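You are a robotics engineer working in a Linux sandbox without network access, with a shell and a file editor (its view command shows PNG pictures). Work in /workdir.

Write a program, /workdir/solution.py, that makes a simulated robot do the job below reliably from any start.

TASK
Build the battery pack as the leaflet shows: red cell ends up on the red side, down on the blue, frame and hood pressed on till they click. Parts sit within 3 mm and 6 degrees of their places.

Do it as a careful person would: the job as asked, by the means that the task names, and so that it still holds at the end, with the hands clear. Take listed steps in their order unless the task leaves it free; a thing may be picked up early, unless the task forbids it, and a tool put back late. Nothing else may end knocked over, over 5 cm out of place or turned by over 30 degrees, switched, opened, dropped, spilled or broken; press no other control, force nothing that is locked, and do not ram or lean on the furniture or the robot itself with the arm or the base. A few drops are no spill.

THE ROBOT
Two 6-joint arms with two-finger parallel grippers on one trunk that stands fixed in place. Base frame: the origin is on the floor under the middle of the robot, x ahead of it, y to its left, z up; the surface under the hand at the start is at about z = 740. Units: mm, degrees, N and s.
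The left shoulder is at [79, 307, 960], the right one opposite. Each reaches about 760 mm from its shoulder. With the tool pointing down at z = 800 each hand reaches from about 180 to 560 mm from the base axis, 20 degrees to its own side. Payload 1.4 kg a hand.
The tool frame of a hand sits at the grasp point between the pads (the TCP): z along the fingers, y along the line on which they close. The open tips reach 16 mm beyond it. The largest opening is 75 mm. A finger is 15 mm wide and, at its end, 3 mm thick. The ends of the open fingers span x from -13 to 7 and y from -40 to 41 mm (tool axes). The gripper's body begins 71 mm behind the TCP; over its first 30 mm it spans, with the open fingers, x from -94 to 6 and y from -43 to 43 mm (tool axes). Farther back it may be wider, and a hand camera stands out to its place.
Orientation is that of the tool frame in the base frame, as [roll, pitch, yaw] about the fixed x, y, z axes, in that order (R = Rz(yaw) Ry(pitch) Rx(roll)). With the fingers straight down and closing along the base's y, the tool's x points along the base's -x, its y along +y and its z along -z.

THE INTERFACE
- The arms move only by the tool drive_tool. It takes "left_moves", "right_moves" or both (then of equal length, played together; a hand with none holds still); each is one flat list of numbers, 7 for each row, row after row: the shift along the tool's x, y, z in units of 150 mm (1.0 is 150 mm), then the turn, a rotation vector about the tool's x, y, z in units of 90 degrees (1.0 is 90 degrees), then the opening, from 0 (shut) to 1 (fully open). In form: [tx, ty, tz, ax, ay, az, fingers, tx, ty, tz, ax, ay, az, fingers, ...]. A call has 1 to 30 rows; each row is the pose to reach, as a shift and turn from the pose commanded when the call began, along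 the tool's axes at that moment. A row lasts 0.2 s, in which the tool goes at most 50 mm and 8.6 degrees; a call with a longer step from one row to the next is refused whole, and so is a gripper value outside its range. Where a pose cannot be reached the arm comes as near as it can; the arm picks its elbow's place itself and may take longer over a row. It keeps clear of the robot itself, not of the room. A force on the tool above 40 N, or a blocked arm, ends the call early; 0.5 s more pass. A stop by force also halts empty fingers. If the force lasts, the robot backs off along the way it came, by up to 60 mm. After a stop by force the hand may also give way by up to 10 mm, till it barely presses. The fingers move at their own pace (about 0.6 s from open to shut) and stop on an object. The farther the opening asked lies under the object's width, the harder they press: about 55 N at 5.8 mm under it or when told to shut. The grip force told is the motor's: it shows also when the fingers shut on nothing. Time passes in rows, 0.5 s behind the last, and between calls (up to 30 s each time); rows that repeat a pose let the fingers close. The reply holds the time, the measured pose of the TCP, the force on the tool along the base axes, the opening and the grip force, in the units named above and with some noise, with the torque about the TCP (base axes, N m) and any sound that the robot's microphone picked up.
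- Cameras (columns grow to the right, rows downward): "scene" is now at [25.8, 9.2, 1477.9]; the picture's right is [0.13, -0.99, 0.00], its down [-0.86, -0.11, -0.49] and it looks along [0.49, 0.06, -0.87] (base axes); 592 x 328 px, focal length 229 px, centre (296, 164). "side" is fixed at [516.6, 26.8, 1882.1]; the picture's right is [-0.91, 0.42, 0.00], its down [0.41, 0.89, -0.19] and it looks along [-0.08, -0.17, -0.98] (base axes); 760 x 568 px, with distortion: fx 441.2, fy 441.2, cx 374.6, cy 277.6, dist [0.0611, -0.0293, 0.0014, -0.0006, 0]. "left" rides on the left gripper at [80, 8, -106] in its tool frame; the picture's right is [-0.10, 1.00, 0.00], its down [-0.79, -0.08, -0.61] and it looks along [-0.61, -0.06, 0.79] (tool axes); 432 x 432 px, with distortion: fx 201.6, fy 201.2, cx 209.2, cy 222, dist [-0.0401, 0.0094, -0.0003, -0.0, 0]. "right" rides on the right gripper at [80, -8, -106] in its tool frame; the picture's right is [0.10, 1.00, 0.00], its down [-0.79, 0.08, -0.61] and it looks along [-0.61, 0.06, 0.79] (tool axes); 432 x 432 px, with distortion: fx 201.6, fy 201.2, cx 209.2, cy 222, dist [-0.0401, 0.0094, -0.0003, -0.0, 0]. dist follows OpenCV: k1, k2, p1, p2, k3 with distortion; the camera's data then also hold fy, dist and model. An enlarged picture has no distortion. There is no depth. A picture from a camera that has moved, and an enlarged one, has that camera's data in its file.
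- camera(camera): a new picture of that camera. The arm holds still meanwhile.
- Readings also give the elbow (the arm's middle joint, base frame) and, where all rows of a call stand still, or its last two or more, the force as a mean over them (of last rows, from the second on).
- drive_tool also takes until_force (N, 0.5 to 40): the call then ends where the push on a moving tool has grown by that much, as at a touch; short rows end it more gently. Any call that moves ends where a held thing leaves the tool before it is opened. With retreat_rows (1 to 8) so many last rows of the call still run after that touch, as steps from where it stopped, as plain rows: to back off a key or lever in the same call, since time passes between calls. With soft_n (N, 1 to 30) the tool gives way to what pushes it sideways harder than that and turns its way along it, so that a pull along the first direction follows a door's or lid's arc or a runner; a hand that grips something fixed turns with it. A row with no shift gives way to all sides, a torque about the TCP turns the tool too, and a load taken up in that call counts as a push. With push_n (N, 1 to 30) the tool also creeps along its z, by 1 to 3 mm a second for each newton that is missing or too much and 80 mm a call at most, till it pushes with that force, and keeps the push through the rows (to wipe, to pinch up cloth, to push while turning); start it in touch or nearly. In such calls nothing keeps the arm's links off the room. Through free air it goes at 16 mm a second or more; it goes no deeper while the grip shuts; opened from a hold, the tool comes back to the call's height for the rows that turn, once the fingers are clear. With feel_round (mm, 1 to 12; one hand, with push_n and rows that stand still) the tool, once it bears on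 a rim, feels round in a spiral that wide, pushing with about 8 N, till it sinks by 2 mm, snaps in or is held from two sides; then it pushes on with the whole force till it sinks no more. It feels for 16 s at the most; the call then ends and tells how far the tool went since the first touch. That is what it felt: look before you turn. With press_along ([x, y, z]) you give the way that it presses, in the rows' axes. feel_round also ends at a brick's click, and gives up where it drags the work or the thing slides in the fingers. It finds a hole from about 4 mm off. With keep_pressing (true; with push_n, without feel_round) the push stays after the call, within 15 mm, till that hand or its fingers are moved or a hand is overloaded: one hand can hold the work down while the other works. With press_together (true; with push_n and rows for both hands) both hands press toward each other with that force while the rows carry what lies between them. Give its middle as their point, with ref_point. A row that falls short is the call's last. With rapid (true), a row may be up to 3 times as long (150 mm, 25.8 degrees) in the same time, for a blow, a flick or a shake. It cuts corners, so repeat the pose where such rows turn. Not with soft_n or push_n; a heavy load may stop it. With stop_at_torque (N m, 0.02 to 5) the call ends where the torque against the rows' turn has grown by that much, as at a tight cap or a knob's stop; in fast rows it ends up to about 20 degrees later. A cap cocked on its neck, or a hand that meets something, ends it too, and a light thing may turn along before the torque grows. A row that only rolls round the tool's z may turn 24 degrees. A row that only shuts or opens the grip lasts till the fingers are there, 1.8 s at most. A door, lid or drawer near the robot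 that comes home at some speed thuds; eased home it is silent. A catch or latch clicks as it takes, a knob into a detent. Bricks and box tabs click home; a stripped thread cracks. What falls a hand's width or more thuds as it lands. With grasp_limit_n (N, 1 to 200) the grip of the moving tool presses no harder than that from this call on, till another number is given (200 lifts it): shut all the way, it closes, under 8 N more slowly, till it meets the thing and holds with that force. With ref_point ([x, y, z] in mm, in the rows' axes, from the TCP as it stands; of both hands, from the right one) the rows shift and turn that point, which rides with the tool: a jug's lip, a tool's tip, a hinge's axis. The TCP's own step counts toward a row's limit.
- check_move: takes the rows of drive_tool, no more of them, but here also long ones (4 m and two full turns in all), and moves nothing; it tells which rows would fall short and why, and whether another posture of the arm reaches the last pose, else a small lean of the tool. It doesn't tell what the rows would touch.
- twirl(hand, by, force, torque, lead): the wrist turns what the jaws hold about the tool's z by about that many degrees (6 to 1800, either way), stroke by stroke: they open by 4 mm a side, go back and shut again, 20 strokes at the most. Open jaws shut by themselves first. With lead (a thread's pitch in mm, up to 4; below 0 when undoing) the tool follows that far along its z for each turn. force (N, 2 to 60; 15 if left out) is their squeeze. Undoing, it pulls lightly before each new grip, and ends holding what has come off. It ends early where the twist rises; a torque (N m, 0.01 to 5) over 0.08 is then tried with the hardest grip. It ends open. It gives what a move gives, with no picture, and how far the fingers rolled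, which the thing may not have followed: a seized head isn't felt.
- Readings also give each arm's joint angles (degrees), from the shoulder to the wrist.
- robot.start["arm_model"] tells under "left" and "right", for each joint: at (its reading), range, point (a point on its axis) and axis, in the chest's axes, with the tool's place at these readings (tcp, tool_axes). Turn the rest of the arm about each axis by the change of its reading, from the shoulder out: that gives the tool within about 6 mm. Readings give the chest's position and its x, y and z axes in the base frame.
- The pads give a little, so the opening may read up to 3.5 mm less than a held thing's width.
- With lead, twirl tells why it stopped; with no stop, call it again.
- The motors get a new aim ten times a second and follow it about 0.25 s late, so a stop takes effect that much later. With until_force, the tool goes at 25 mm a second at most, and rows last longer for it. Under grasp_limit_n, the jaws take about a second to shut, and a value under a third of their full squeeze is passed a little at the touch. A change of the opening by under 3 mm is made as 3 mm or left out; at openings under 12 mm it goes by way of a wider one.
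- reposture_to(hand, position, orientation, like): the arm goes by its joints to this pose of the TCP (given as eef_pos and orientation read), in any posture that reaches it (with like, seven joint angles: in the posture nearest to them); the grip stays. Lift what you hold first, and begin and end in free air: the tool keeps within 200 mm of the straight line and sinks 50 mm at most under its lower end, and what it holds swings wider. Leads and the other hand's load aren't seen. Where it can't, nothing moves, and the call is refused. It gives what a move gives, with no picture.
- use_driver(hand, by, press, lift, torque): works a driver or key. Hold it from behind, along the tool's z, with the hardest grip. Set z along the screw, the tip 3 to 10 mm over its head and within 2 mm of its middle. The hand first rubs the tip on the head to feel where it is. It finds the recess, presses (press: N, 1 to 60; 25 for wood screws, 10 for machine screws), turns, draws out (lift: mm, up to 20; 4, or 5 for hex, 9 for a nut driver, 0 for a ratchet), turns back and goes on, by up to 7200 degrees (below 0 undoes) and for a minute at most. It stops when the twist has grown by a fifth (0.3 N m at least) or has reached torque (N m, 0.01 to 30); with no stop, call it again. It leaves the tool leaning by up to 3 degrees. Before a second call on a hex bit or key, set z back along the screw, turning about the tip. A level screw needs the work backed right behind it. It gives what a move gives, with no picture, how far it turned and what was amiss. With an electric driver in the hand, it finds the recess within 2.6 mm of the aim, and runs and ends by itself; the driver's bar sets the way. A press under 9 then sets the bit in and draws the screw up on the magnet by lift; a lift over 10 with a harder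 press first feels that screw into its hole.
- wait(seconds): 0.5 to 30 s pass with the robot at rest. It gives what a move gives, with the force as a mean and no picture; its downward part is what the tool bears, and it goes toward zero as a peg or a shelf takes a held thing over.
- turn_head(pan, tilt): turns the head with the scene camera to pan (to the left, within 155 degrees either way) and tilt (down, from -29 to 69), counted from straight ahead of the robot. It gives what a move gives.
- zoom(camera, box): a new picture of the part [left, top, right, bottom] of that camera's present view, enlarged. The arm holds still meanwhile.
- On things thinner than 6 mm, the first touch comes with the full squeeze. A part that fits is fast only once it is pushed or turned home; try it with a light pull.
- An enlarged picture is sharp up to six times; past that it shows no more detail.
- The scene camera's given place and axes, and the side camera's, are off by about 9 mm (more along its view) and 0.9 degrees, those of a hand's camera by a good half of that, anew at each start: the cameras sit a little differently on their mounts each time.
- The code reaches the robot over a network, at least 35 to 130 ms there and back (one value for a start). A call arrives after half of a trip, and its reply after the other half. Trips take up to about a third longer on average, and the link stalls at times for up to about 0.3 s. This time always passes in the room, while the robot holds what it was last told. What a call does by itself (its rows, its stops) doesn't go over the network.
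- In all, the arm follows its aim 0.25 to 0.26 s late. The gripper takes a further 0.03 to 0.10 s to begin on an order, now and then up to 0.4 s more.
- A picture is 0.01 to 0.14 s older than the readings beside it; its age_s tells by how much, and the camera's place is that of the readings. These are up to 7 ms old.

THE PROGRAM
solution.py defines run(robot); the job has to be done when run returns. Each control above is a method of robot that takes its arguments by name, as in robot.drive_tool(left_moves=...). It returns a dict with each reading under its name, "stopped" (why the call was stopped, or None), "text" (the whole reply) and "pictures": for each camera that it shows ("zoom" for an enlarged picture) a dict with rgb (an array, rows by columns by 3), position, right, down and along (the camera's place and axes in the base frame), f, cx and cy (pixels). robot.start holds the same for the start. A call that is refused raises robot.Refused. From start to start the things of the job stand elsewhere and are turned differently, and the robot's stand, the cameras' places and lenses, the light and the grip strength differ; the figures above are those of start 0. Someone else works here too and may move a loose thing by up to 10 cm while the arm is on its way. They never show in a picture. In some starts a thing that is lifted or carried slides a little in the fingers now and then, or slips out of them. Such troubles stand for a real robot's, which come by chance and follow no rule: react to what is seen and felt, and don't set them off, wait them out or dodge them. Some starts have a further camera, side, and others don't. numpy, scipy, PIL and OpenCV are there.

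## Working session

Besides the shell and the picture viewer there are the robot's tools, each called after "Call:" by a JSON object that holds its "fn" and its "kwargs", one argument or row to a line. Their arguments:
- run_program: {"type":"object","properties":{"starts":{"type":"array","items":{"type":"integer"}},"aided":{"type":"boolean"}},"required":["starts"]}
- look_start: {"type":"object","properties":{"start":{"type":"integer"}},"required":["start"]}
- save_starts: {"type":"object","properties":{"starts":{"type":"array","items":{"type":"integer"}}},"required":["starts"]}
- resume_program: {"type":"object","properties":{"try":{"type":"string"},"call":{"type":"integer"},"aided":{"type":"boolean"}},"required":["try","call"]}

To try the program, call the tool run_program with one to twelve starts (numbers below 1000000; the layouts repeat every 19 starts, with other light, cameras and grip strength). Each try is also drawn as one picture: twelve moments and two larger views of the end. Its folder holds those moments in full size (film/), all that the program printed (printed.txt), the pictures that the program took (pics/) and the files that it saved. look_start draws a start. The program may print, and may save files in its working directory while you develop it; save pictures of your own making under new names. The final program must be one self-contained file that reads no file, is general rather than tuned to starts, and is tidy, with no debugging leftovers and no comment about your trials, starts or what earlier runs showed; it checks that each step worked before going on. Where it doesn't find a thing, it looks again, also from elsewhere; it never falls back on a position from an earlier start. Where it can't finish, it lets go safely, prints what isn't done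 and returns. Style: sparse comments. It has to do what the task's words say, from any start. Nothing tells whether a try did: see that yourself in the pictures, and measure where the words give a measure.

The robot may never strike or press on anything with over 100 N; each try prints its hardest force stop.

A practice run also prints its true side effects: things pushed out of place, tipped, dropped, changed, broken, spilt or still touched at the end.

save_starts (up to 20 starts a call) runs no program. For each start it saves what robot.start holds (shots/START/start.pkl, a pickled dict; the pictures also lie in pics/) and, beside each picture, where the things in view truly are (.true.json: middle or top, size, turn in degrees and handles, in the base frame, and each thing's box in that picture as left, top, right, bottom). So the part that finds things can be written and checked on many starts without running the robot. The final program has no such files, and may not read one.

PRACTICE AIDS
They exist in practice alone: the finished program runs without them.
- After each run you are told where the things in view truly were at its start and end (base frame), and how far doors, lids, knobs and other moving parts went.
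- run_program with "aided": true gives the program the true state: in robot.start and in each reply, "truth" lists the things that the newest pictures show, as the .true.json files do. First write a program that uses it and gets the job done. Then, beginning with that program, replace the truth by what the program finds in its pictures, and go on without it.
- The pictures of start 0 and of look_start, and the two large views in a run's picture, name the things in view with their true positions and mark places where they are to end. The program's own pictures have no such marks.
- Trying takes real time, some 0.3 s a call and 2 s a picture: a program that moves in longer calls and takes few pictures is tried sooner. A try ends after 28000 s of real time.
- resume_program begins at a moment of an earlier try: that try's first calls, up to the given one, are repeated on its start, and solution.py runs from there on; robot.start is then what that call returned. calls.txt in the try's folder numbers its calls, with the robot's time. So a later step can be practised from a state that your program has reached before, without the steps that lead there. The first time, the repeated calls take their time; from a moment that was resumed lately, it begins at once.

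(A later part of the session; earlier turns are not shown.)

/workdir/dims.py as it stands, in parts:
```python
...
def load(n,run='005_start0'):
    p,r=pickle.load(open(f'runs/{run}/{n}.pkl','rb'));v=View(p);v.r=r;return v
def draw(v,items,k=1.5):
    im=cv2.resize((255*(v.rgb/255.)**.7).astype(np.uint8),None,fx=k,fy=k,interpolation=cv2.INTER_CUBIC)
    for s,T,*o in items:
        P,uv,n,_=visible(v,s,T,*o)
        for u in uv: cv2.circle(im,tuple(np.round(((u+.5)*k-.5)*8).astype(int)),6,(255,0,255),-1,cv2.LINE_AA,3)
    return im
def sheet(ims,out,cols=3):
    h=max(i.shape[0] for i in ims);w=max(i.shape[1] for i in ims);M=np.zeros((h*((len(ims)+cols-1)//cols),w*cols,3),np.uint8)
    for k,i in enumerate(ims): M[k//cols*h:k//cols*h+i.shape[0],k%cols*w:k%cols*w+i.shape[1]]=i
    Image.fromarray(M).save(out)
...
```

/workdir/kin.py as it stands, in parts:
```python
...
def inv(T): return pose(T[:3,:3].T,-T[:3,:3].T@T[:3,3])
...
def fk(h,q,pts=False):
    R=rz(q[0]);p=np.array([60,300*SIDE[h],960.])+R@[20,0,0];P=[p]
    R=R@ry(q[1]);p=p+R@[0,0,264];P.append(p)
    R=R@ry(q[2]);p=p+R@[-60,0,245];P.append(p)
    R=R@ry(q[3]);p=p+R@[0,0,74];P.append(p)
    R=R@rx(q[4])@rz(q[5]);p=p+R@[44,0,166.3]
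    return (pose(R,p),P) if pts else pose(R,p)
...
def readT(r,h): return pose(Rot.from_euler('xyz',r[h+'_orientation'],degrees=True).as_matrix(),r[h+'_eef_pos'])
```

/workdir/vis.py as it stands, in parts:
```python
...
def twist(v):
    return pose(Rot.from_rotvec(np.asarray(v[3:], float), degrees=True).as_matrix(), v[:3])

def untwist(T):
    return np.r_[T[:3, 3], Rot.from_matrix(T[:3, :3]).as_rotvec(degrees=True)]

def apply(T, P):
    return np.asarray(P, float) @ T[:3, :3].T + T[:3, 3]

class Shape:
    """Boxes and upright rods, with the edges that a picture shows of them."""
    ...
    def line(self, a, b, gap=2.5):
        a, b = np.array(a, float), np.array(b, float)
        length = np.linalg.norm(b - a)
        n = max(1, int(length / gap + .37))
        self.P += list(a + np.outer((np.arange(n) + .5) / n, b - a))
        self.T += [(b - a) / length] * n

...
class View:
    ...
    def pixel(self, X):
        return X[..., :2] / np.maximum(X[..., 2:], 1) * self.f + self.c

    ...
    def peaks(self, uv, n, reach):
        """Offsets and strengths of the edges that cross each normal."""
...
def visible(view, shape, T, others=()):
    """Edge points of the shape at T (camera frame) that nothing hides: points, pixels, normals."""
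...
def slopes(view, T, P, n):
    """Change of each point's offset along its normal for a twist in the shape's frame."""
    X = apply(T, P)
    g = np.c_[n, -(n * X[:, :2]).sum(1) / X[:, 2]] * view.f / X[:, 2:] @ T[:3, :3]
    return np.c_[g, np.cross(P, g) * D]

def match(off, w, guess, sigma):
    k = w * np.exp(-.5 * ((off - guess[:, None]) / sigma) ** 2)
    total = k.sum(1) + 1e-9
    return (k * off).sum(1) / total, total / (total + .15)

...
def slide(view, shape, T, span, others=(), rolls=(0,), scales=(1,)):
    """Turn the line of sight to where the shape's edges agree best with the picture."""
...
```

View /tmp/a.png

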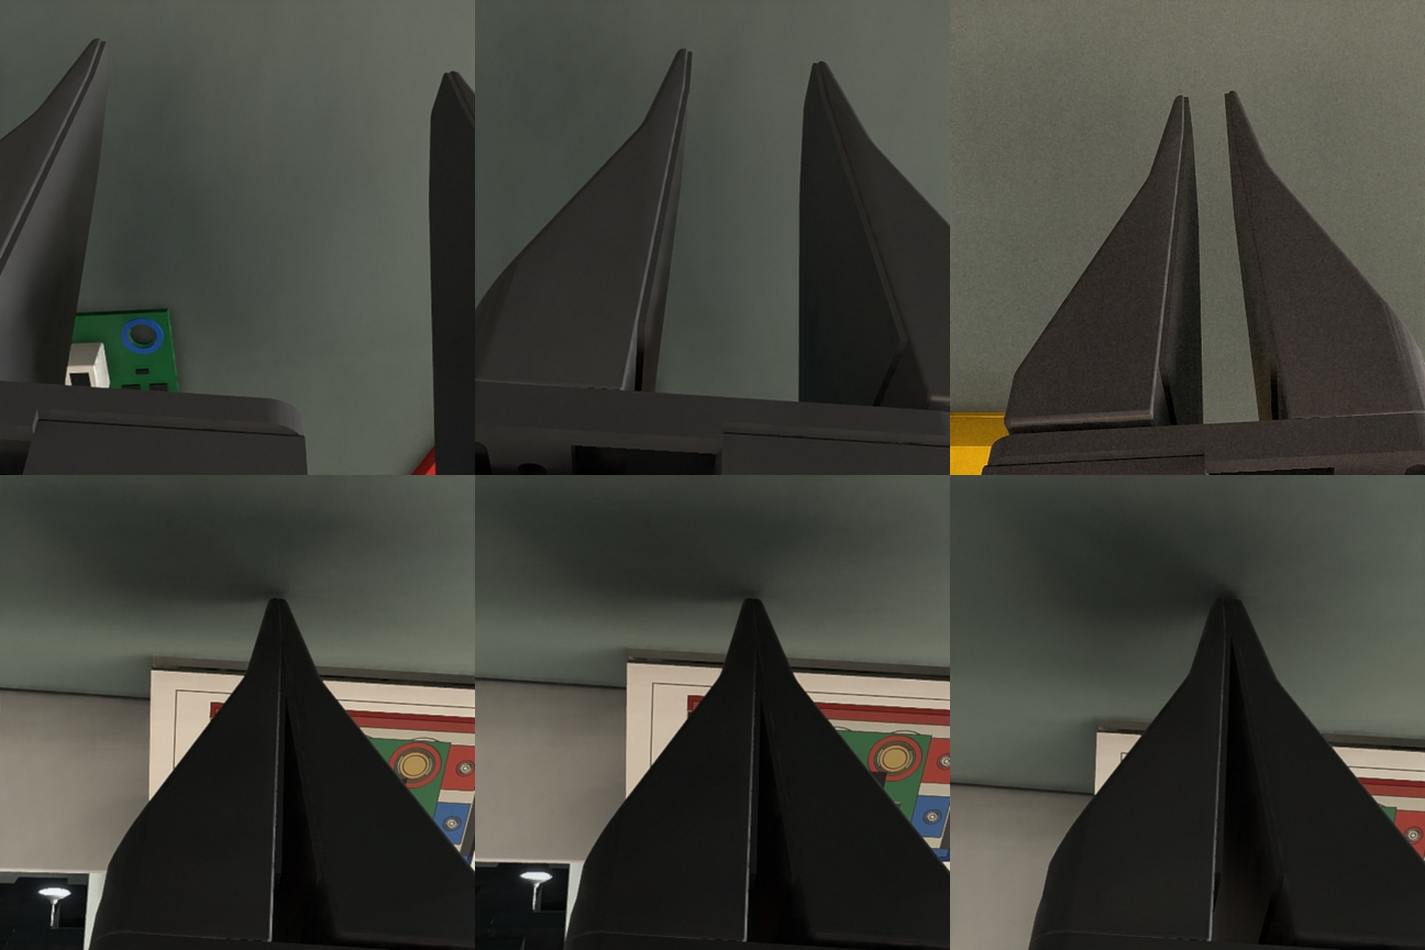

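```bash
cd /workdir
cat > fing.py <<'E'
from dims import *
import glob
from dev import cam_in_tool
def finger(d,w):
    s=Shape()
    for k in (-1,1):
        def p(x,t,z): return (x,k*(w/2+t),z)
        s.line(p(d['x1'],d['t1'],d['zt']-1.5),p(d['x2'],d['t2'],d['zb']),1.5) if 0 else None
        def L(a,b,n):
            a,b=np.array(a,float),np.array(b,float)
            for i in range(n): s.P.append(a+(b-a)*(i+.5)/n);s.T.append((b-a)/np.linalg.norm(b-a))
        L(p(d['x1'],d['t1'],d['zt']-1.5),p(d['x2'],d['t2'],d['zb']),12)
        L(p(d['x2'],d['t2'],d['zb']),p(d['x3'],d['t3'],-35),12)
        L(p(d['xa'],0,d['zt']),p(d['xa'],2,d['zt']),4)
        L(p(d['xa'],0,d['zt']),p(d['xe'],0,-35),14)
        if w>22:
            L(p(d['xa']-2,0,d['zt']),p(d['xb'],0,d['zt']),6)
            L(p(d['xb'],0,d['zt']),p(d['xc'],0,-15),8)
            L(p(d['xc'],0,-15),p(d['xd'],0,-40),8)
    return s
d=dict(xa=6,xb=-6.5,zt=8,x1=6,t1=2.8,x2=6,t2=7,zb=-15,x3=6,t3=15,xe=6,xc=-27,xd=-50)
G=[]
for run in sorted(glob.glob('runs/00[78]_start*')):
    for h in ('left','right'):
        vs=[]
        for f in glob.glob(f'{run}/{h}*.pkl'):
            p,r=pickle.load(open(f,'rb'));v=View(p);v.w=r[h+'_width'];vs.append(v)
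        G.append([vs,inv(v.cam)@readT(r,h),run+h])
for g in G:
    v=[v for v in g[0] if 20<v.w<30][0];T=slide(v,finger(d,v.w),g[1],50,scales=(.94,.97,1,1.03,1.06));g.append(T)
keys=list(d);m=len(keys);d0=np.array([d[k] for k in keys],float)
for r in (14,12,10,8,6,5,4,3,3,3):
    Js=[];offs=[];ws=[]
    for i,(vs,T0,_,T) in enumerate(G):
        for v in vs:
            P,uv,n,ok=visible(v,finger(d,v.w),T);off,w=v.peaks(uv,n,r);J=np.zeros((len(P),m+6*len(G)));J[:,m+6*i:m+6*i+6]=slopes(v,T,P,n)
            for j,k in enumerate(keys): J[:,j]=((v.pixel(apply(T,np.array(finger(dict(d,**{k:d[k]+1e-3}),v.w).P)[ok]))-uv)*n).sum(1)*1e3
            Js.append(J);offs.append(off);ws.append(w)
    J=np.vstack(Js);off=np.vstack(offs);w=np.vstack(ws);x=np.zeros(J.shape[1]);S=np.r_[np.ones(m)*.02,np.tile([1/9]*3+[1/.16]*3,len(G))]
    x0=np.r_[d0-[d[k] for k in keys],np.concatenate([untwist(inv(g[3])@g[1]) for g in G])]
    for sg in np.geomspace(r*.55,max(.8,r*.2),8):
        t,wt=match(off,w,J@x,sg);q=wt.mean();wt=wt/sg**2;x=np.linalg.solve((J.T*wt)@J+np.diag(S),(J.T*wt)@t+S*x0)
    for j,k in enumerate(keys): d[k]+=x[j]
    for i,g in enumerate(G): g[3]=g[3]@twist(x[m+6*i:m+6*i+6])
print({k:round(float(x),2) for k,x in d.items()},q)
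for g in G: print(g[2],untwist(inv(g[1])@g[3]))
print(G[0][1],inv(G[0][1]),inv(G[1][1]))
sheet([draw(v,[(finger(d,v.w),g[3])],1.3) for g in (G[7],G[8]) for v in sorted(g[0],key=lambda v:v.w)[:3]],'/tmp/a.png')
E
python3 fing.py
```

```text
{'xa': 4.89, 'xb': -7.23, 'zt': 15.58, 'x1': 5.06, 't1': 3.02, 'x2': 5.28, 't2': 7.45, 'zb': -11.91, 'x3': 5.54, 't3': 16.85, 'xe': 11.67, 'xc': -29.13, 'xd': -43.43} 0.673787062707064
runs/007_start0left [-6.74  4.06  5.18 -0.13  0.1   0.06]
runs/007_start0right [ 6.39  6.79  0.7  -0.68 -0.3  -0.  ]
runs/007_start1left [ 1.25  1.44 -7.15 -0.21 -0.32 -0.19]
runs/007_start1right [ 1.56 -3.24  1.16  0.35 -0.31 -0.7 ]
runs/007_start2left [-2.29  5.08  4.02 -0.55 -0.2  -0.05]
runs/007_start2right [ 7.62  2.01 -4.63 -0.   -0.   -0.13]
runs/008_start0left [-7.14  4.4   5.57 -0.07 -0.1  -0.07]
runs/008_start0right [ 6.07  7.09  0.42 -0.79 -0.42  0.02]
runs/008_start3left [ 7.31 -1.98  0.62  0.01 -0.9   0.1 ]
runs/008_start3right [-5.41  1.36  6.89 -0.6   0.04  0.1 ]
runs/008_start4left [-1.14 -2.21 13.88 -0.35  0.63 -0.72]
runs/008_start4right [-0.42  3.66  3.67  0.29 -0.01 -0.33]
runs/008_start5left [-5.68  0.62  3.48 -0.09 -0.36 -0.49]
runs/008_start5right [-0.17  0.1  -2.36  0.24  0.73 -0.05]
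[[ -0.1    1.    -0.    -0.2 ]
 [ -0.79  -0.08  -0.61  -1.2 ]
 [ -0.61  -0.06   0.79 133.42]
 [  0.     0.     0.     1.  ]] [[  -0.1    -0.79   -0.61   80.17]
 [   1.     -0.08   -0.06    8.09]
 [  -0.     -0.61    0.79 -106.35]
 [   0.      0.      0.      1.  ]] [[   0.1    -0.79   -0.61   79.56]
 [   1.      0.08    0.06   -7.83]
 [   0.     -0.61    0.79 -105.79]
 [   0.      0.      0.      1.  ]]
```

View /tmp/a.png

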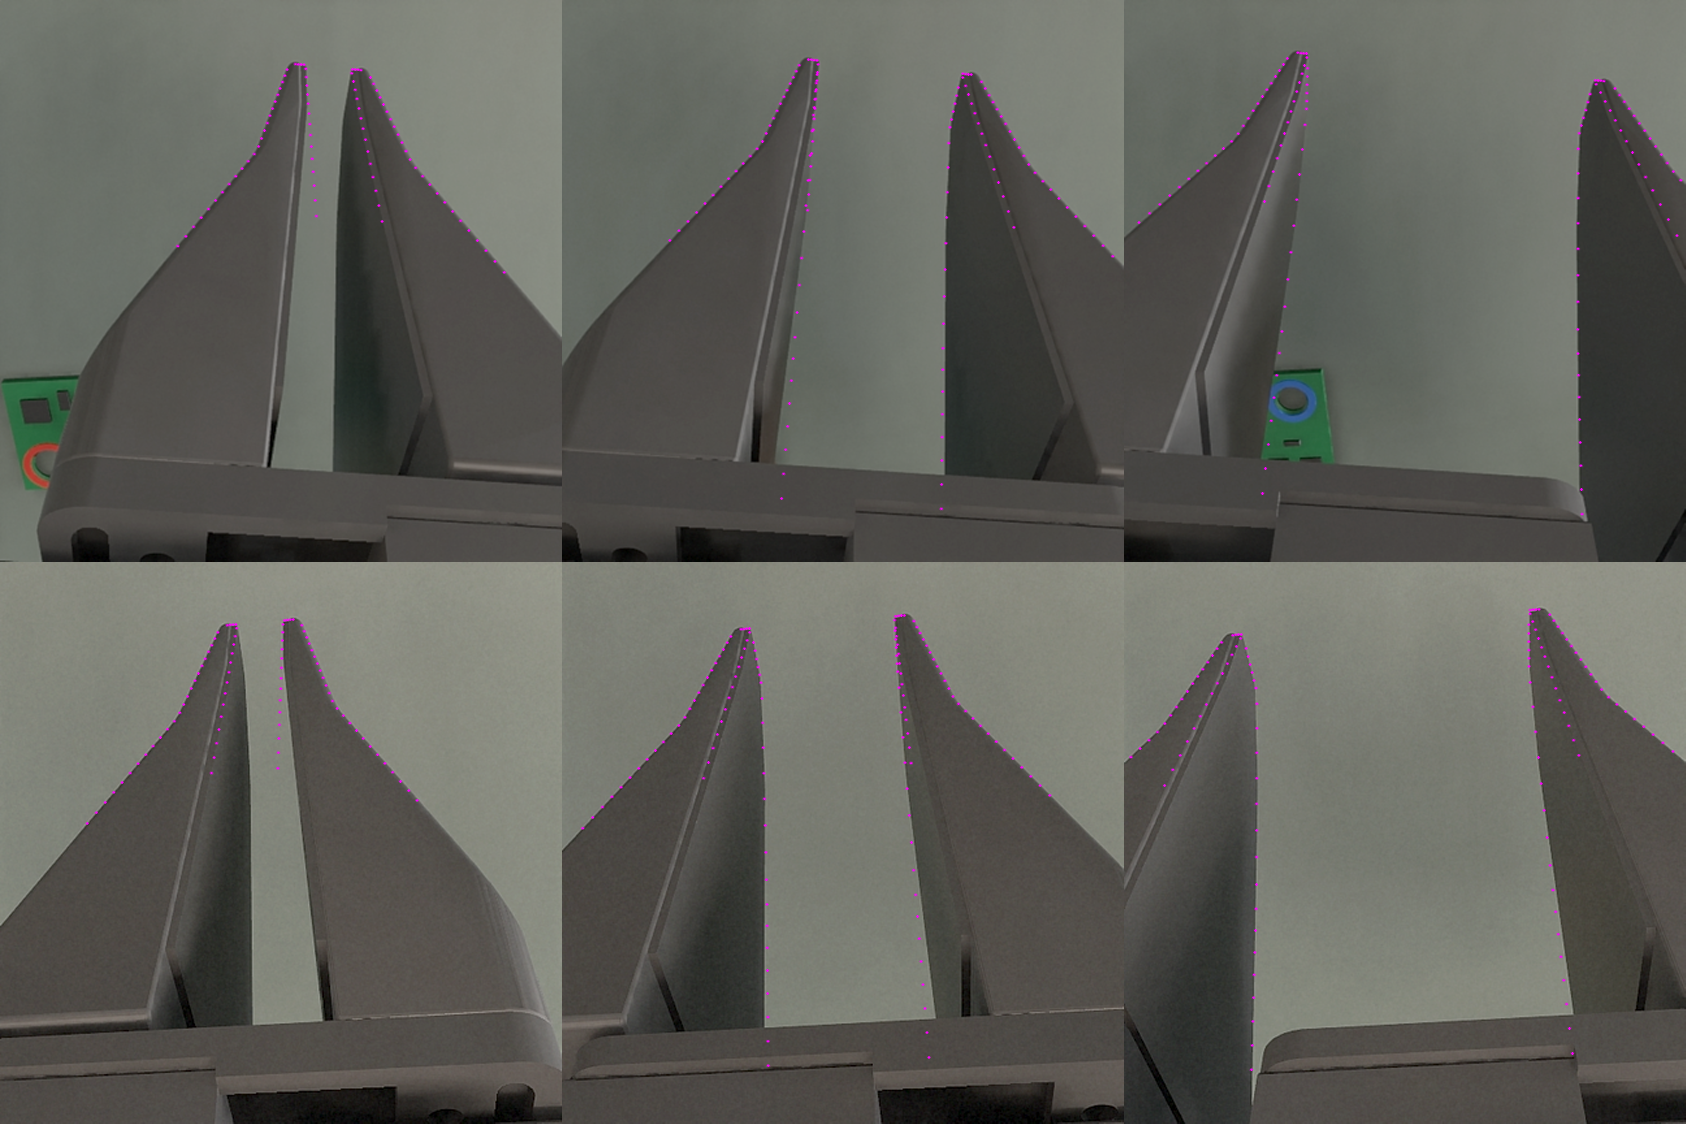

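```bash
cd /workdir; python3 - <<'E'
s=open('fing.py').read()
s=s.replace("L(p(d['xa'],0,d['zt']),p(d['xe'],0,-35),14)","L(p(d['xa'],0,d['zt']),p(d['xf'],d['tf'],0),6);L(p(d['xf'],d['tf'],0),p(d['xe'],d['te'],-40),12)")
s=s.replace("L(p(d['xb'],0,d['zt']),p(d['xc'],0,-15),8)","L(p(d['xb'],0,d['zt']),p(d['xc'],d['tc'],0),8)").replace("L(p(d['xc'],0,-15),p(d['xd'],0,-40),8)","L(p(d['xc'],d['tc'],0),p(d['xd'],d['td'],-22),8)")
s=s.replace("d=dict(xa=6,xb=-6.5,zt=8,x1=6,t1=2.8,x2=6,t2=7,zb=-15,x3=6,t3=15,xe=6,xc=-27,xd=-50)","d=dict(xa=5.5,xb=-6.5,zt=15.7,x1=5.5,t1=3,x2=5.5,t2=7.45,zb=-12,x3=5.5,t3=16.85,xf=5.5,tf=0.2,xe=5.5,te=1.5,xc=-18,tc=0,xd=-34,td=.5)")
s=s.replace("np.ones(m)*.02","np.ones(m)*.5").replace("[1/9]*3","[1/25]*3").replace("print(G[0][1],inv(G[0][1]),inv(G[1][1]))","print(np.mean([untwist(inv(g[1])@g[3]) for g in G],0))")
open('fing.py','w').write(s)
E
python3 fing.py
```

```text
{'xa': 5.28, 'xb': -5.21, 'zt': 12.66, 'x1': 5.4, 't1': 3.06, 'x2': 5.59, 't2': 7.48, 'zb': -14.69, 'x3': 5.76, 't3': 15.78, 'xf': 7.11, 'tf': 0.18, 'xe': 4.2, 'te': 3.95, 'xc': -17.21, 'tc': 0.02, 'xd': -36.83, 'td': 1.25} 0.7393808198795387
runs/007_start0left [-7.14  4.05  8.11 -0.18  0.16  0.02]
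runs/007_start0right [ 5.98  6.88  3.6  -0.65 -0.33 -0.04]
runs/007_start1left [ 0.9   1.46 -4.32 -0.26 -0.33 -0.21]
runs/007_start1right [ 1.17 -3.25  4.02  0.34 -0.3  -0.68]
runs/007_start2left [-2.73  5.1   7.   -0.54 -0.18 -0.04]
runs/007_start2right [ 7.24  2.01 -1.77 -0.01  0.01 -0.24]
runs/008_start0left [-7.65  4.39  8.72 -0.15  0.04 -0.06]
runs/008_start0right [ 5.61  7.2   3.41 -0.73 -0.47 -0.06]
runs/008_start3left [ 6.83 -1.98  3.57  0.04 -0.9   0.27]
runs/008_start3right [-5.92  1.42 10.03 -0.55  0.11  0.05]
runs/008_start4left [-1.57 -2.18 16.95 -0.27  0.69 -0.51]
runs/008_start4right [-0.96  3.7   6.85  0.3   0.04 -0.43]
runs/008_start5left [-6.13  0.62  6.45 -0.15 -0.33 -0.42]
runs/008_start5right [-0.57  0.12  0.61  0.23  0.77 -0.17]
[-0.35  2.11  5.23 -0.18 -0.07 -0.18]
```

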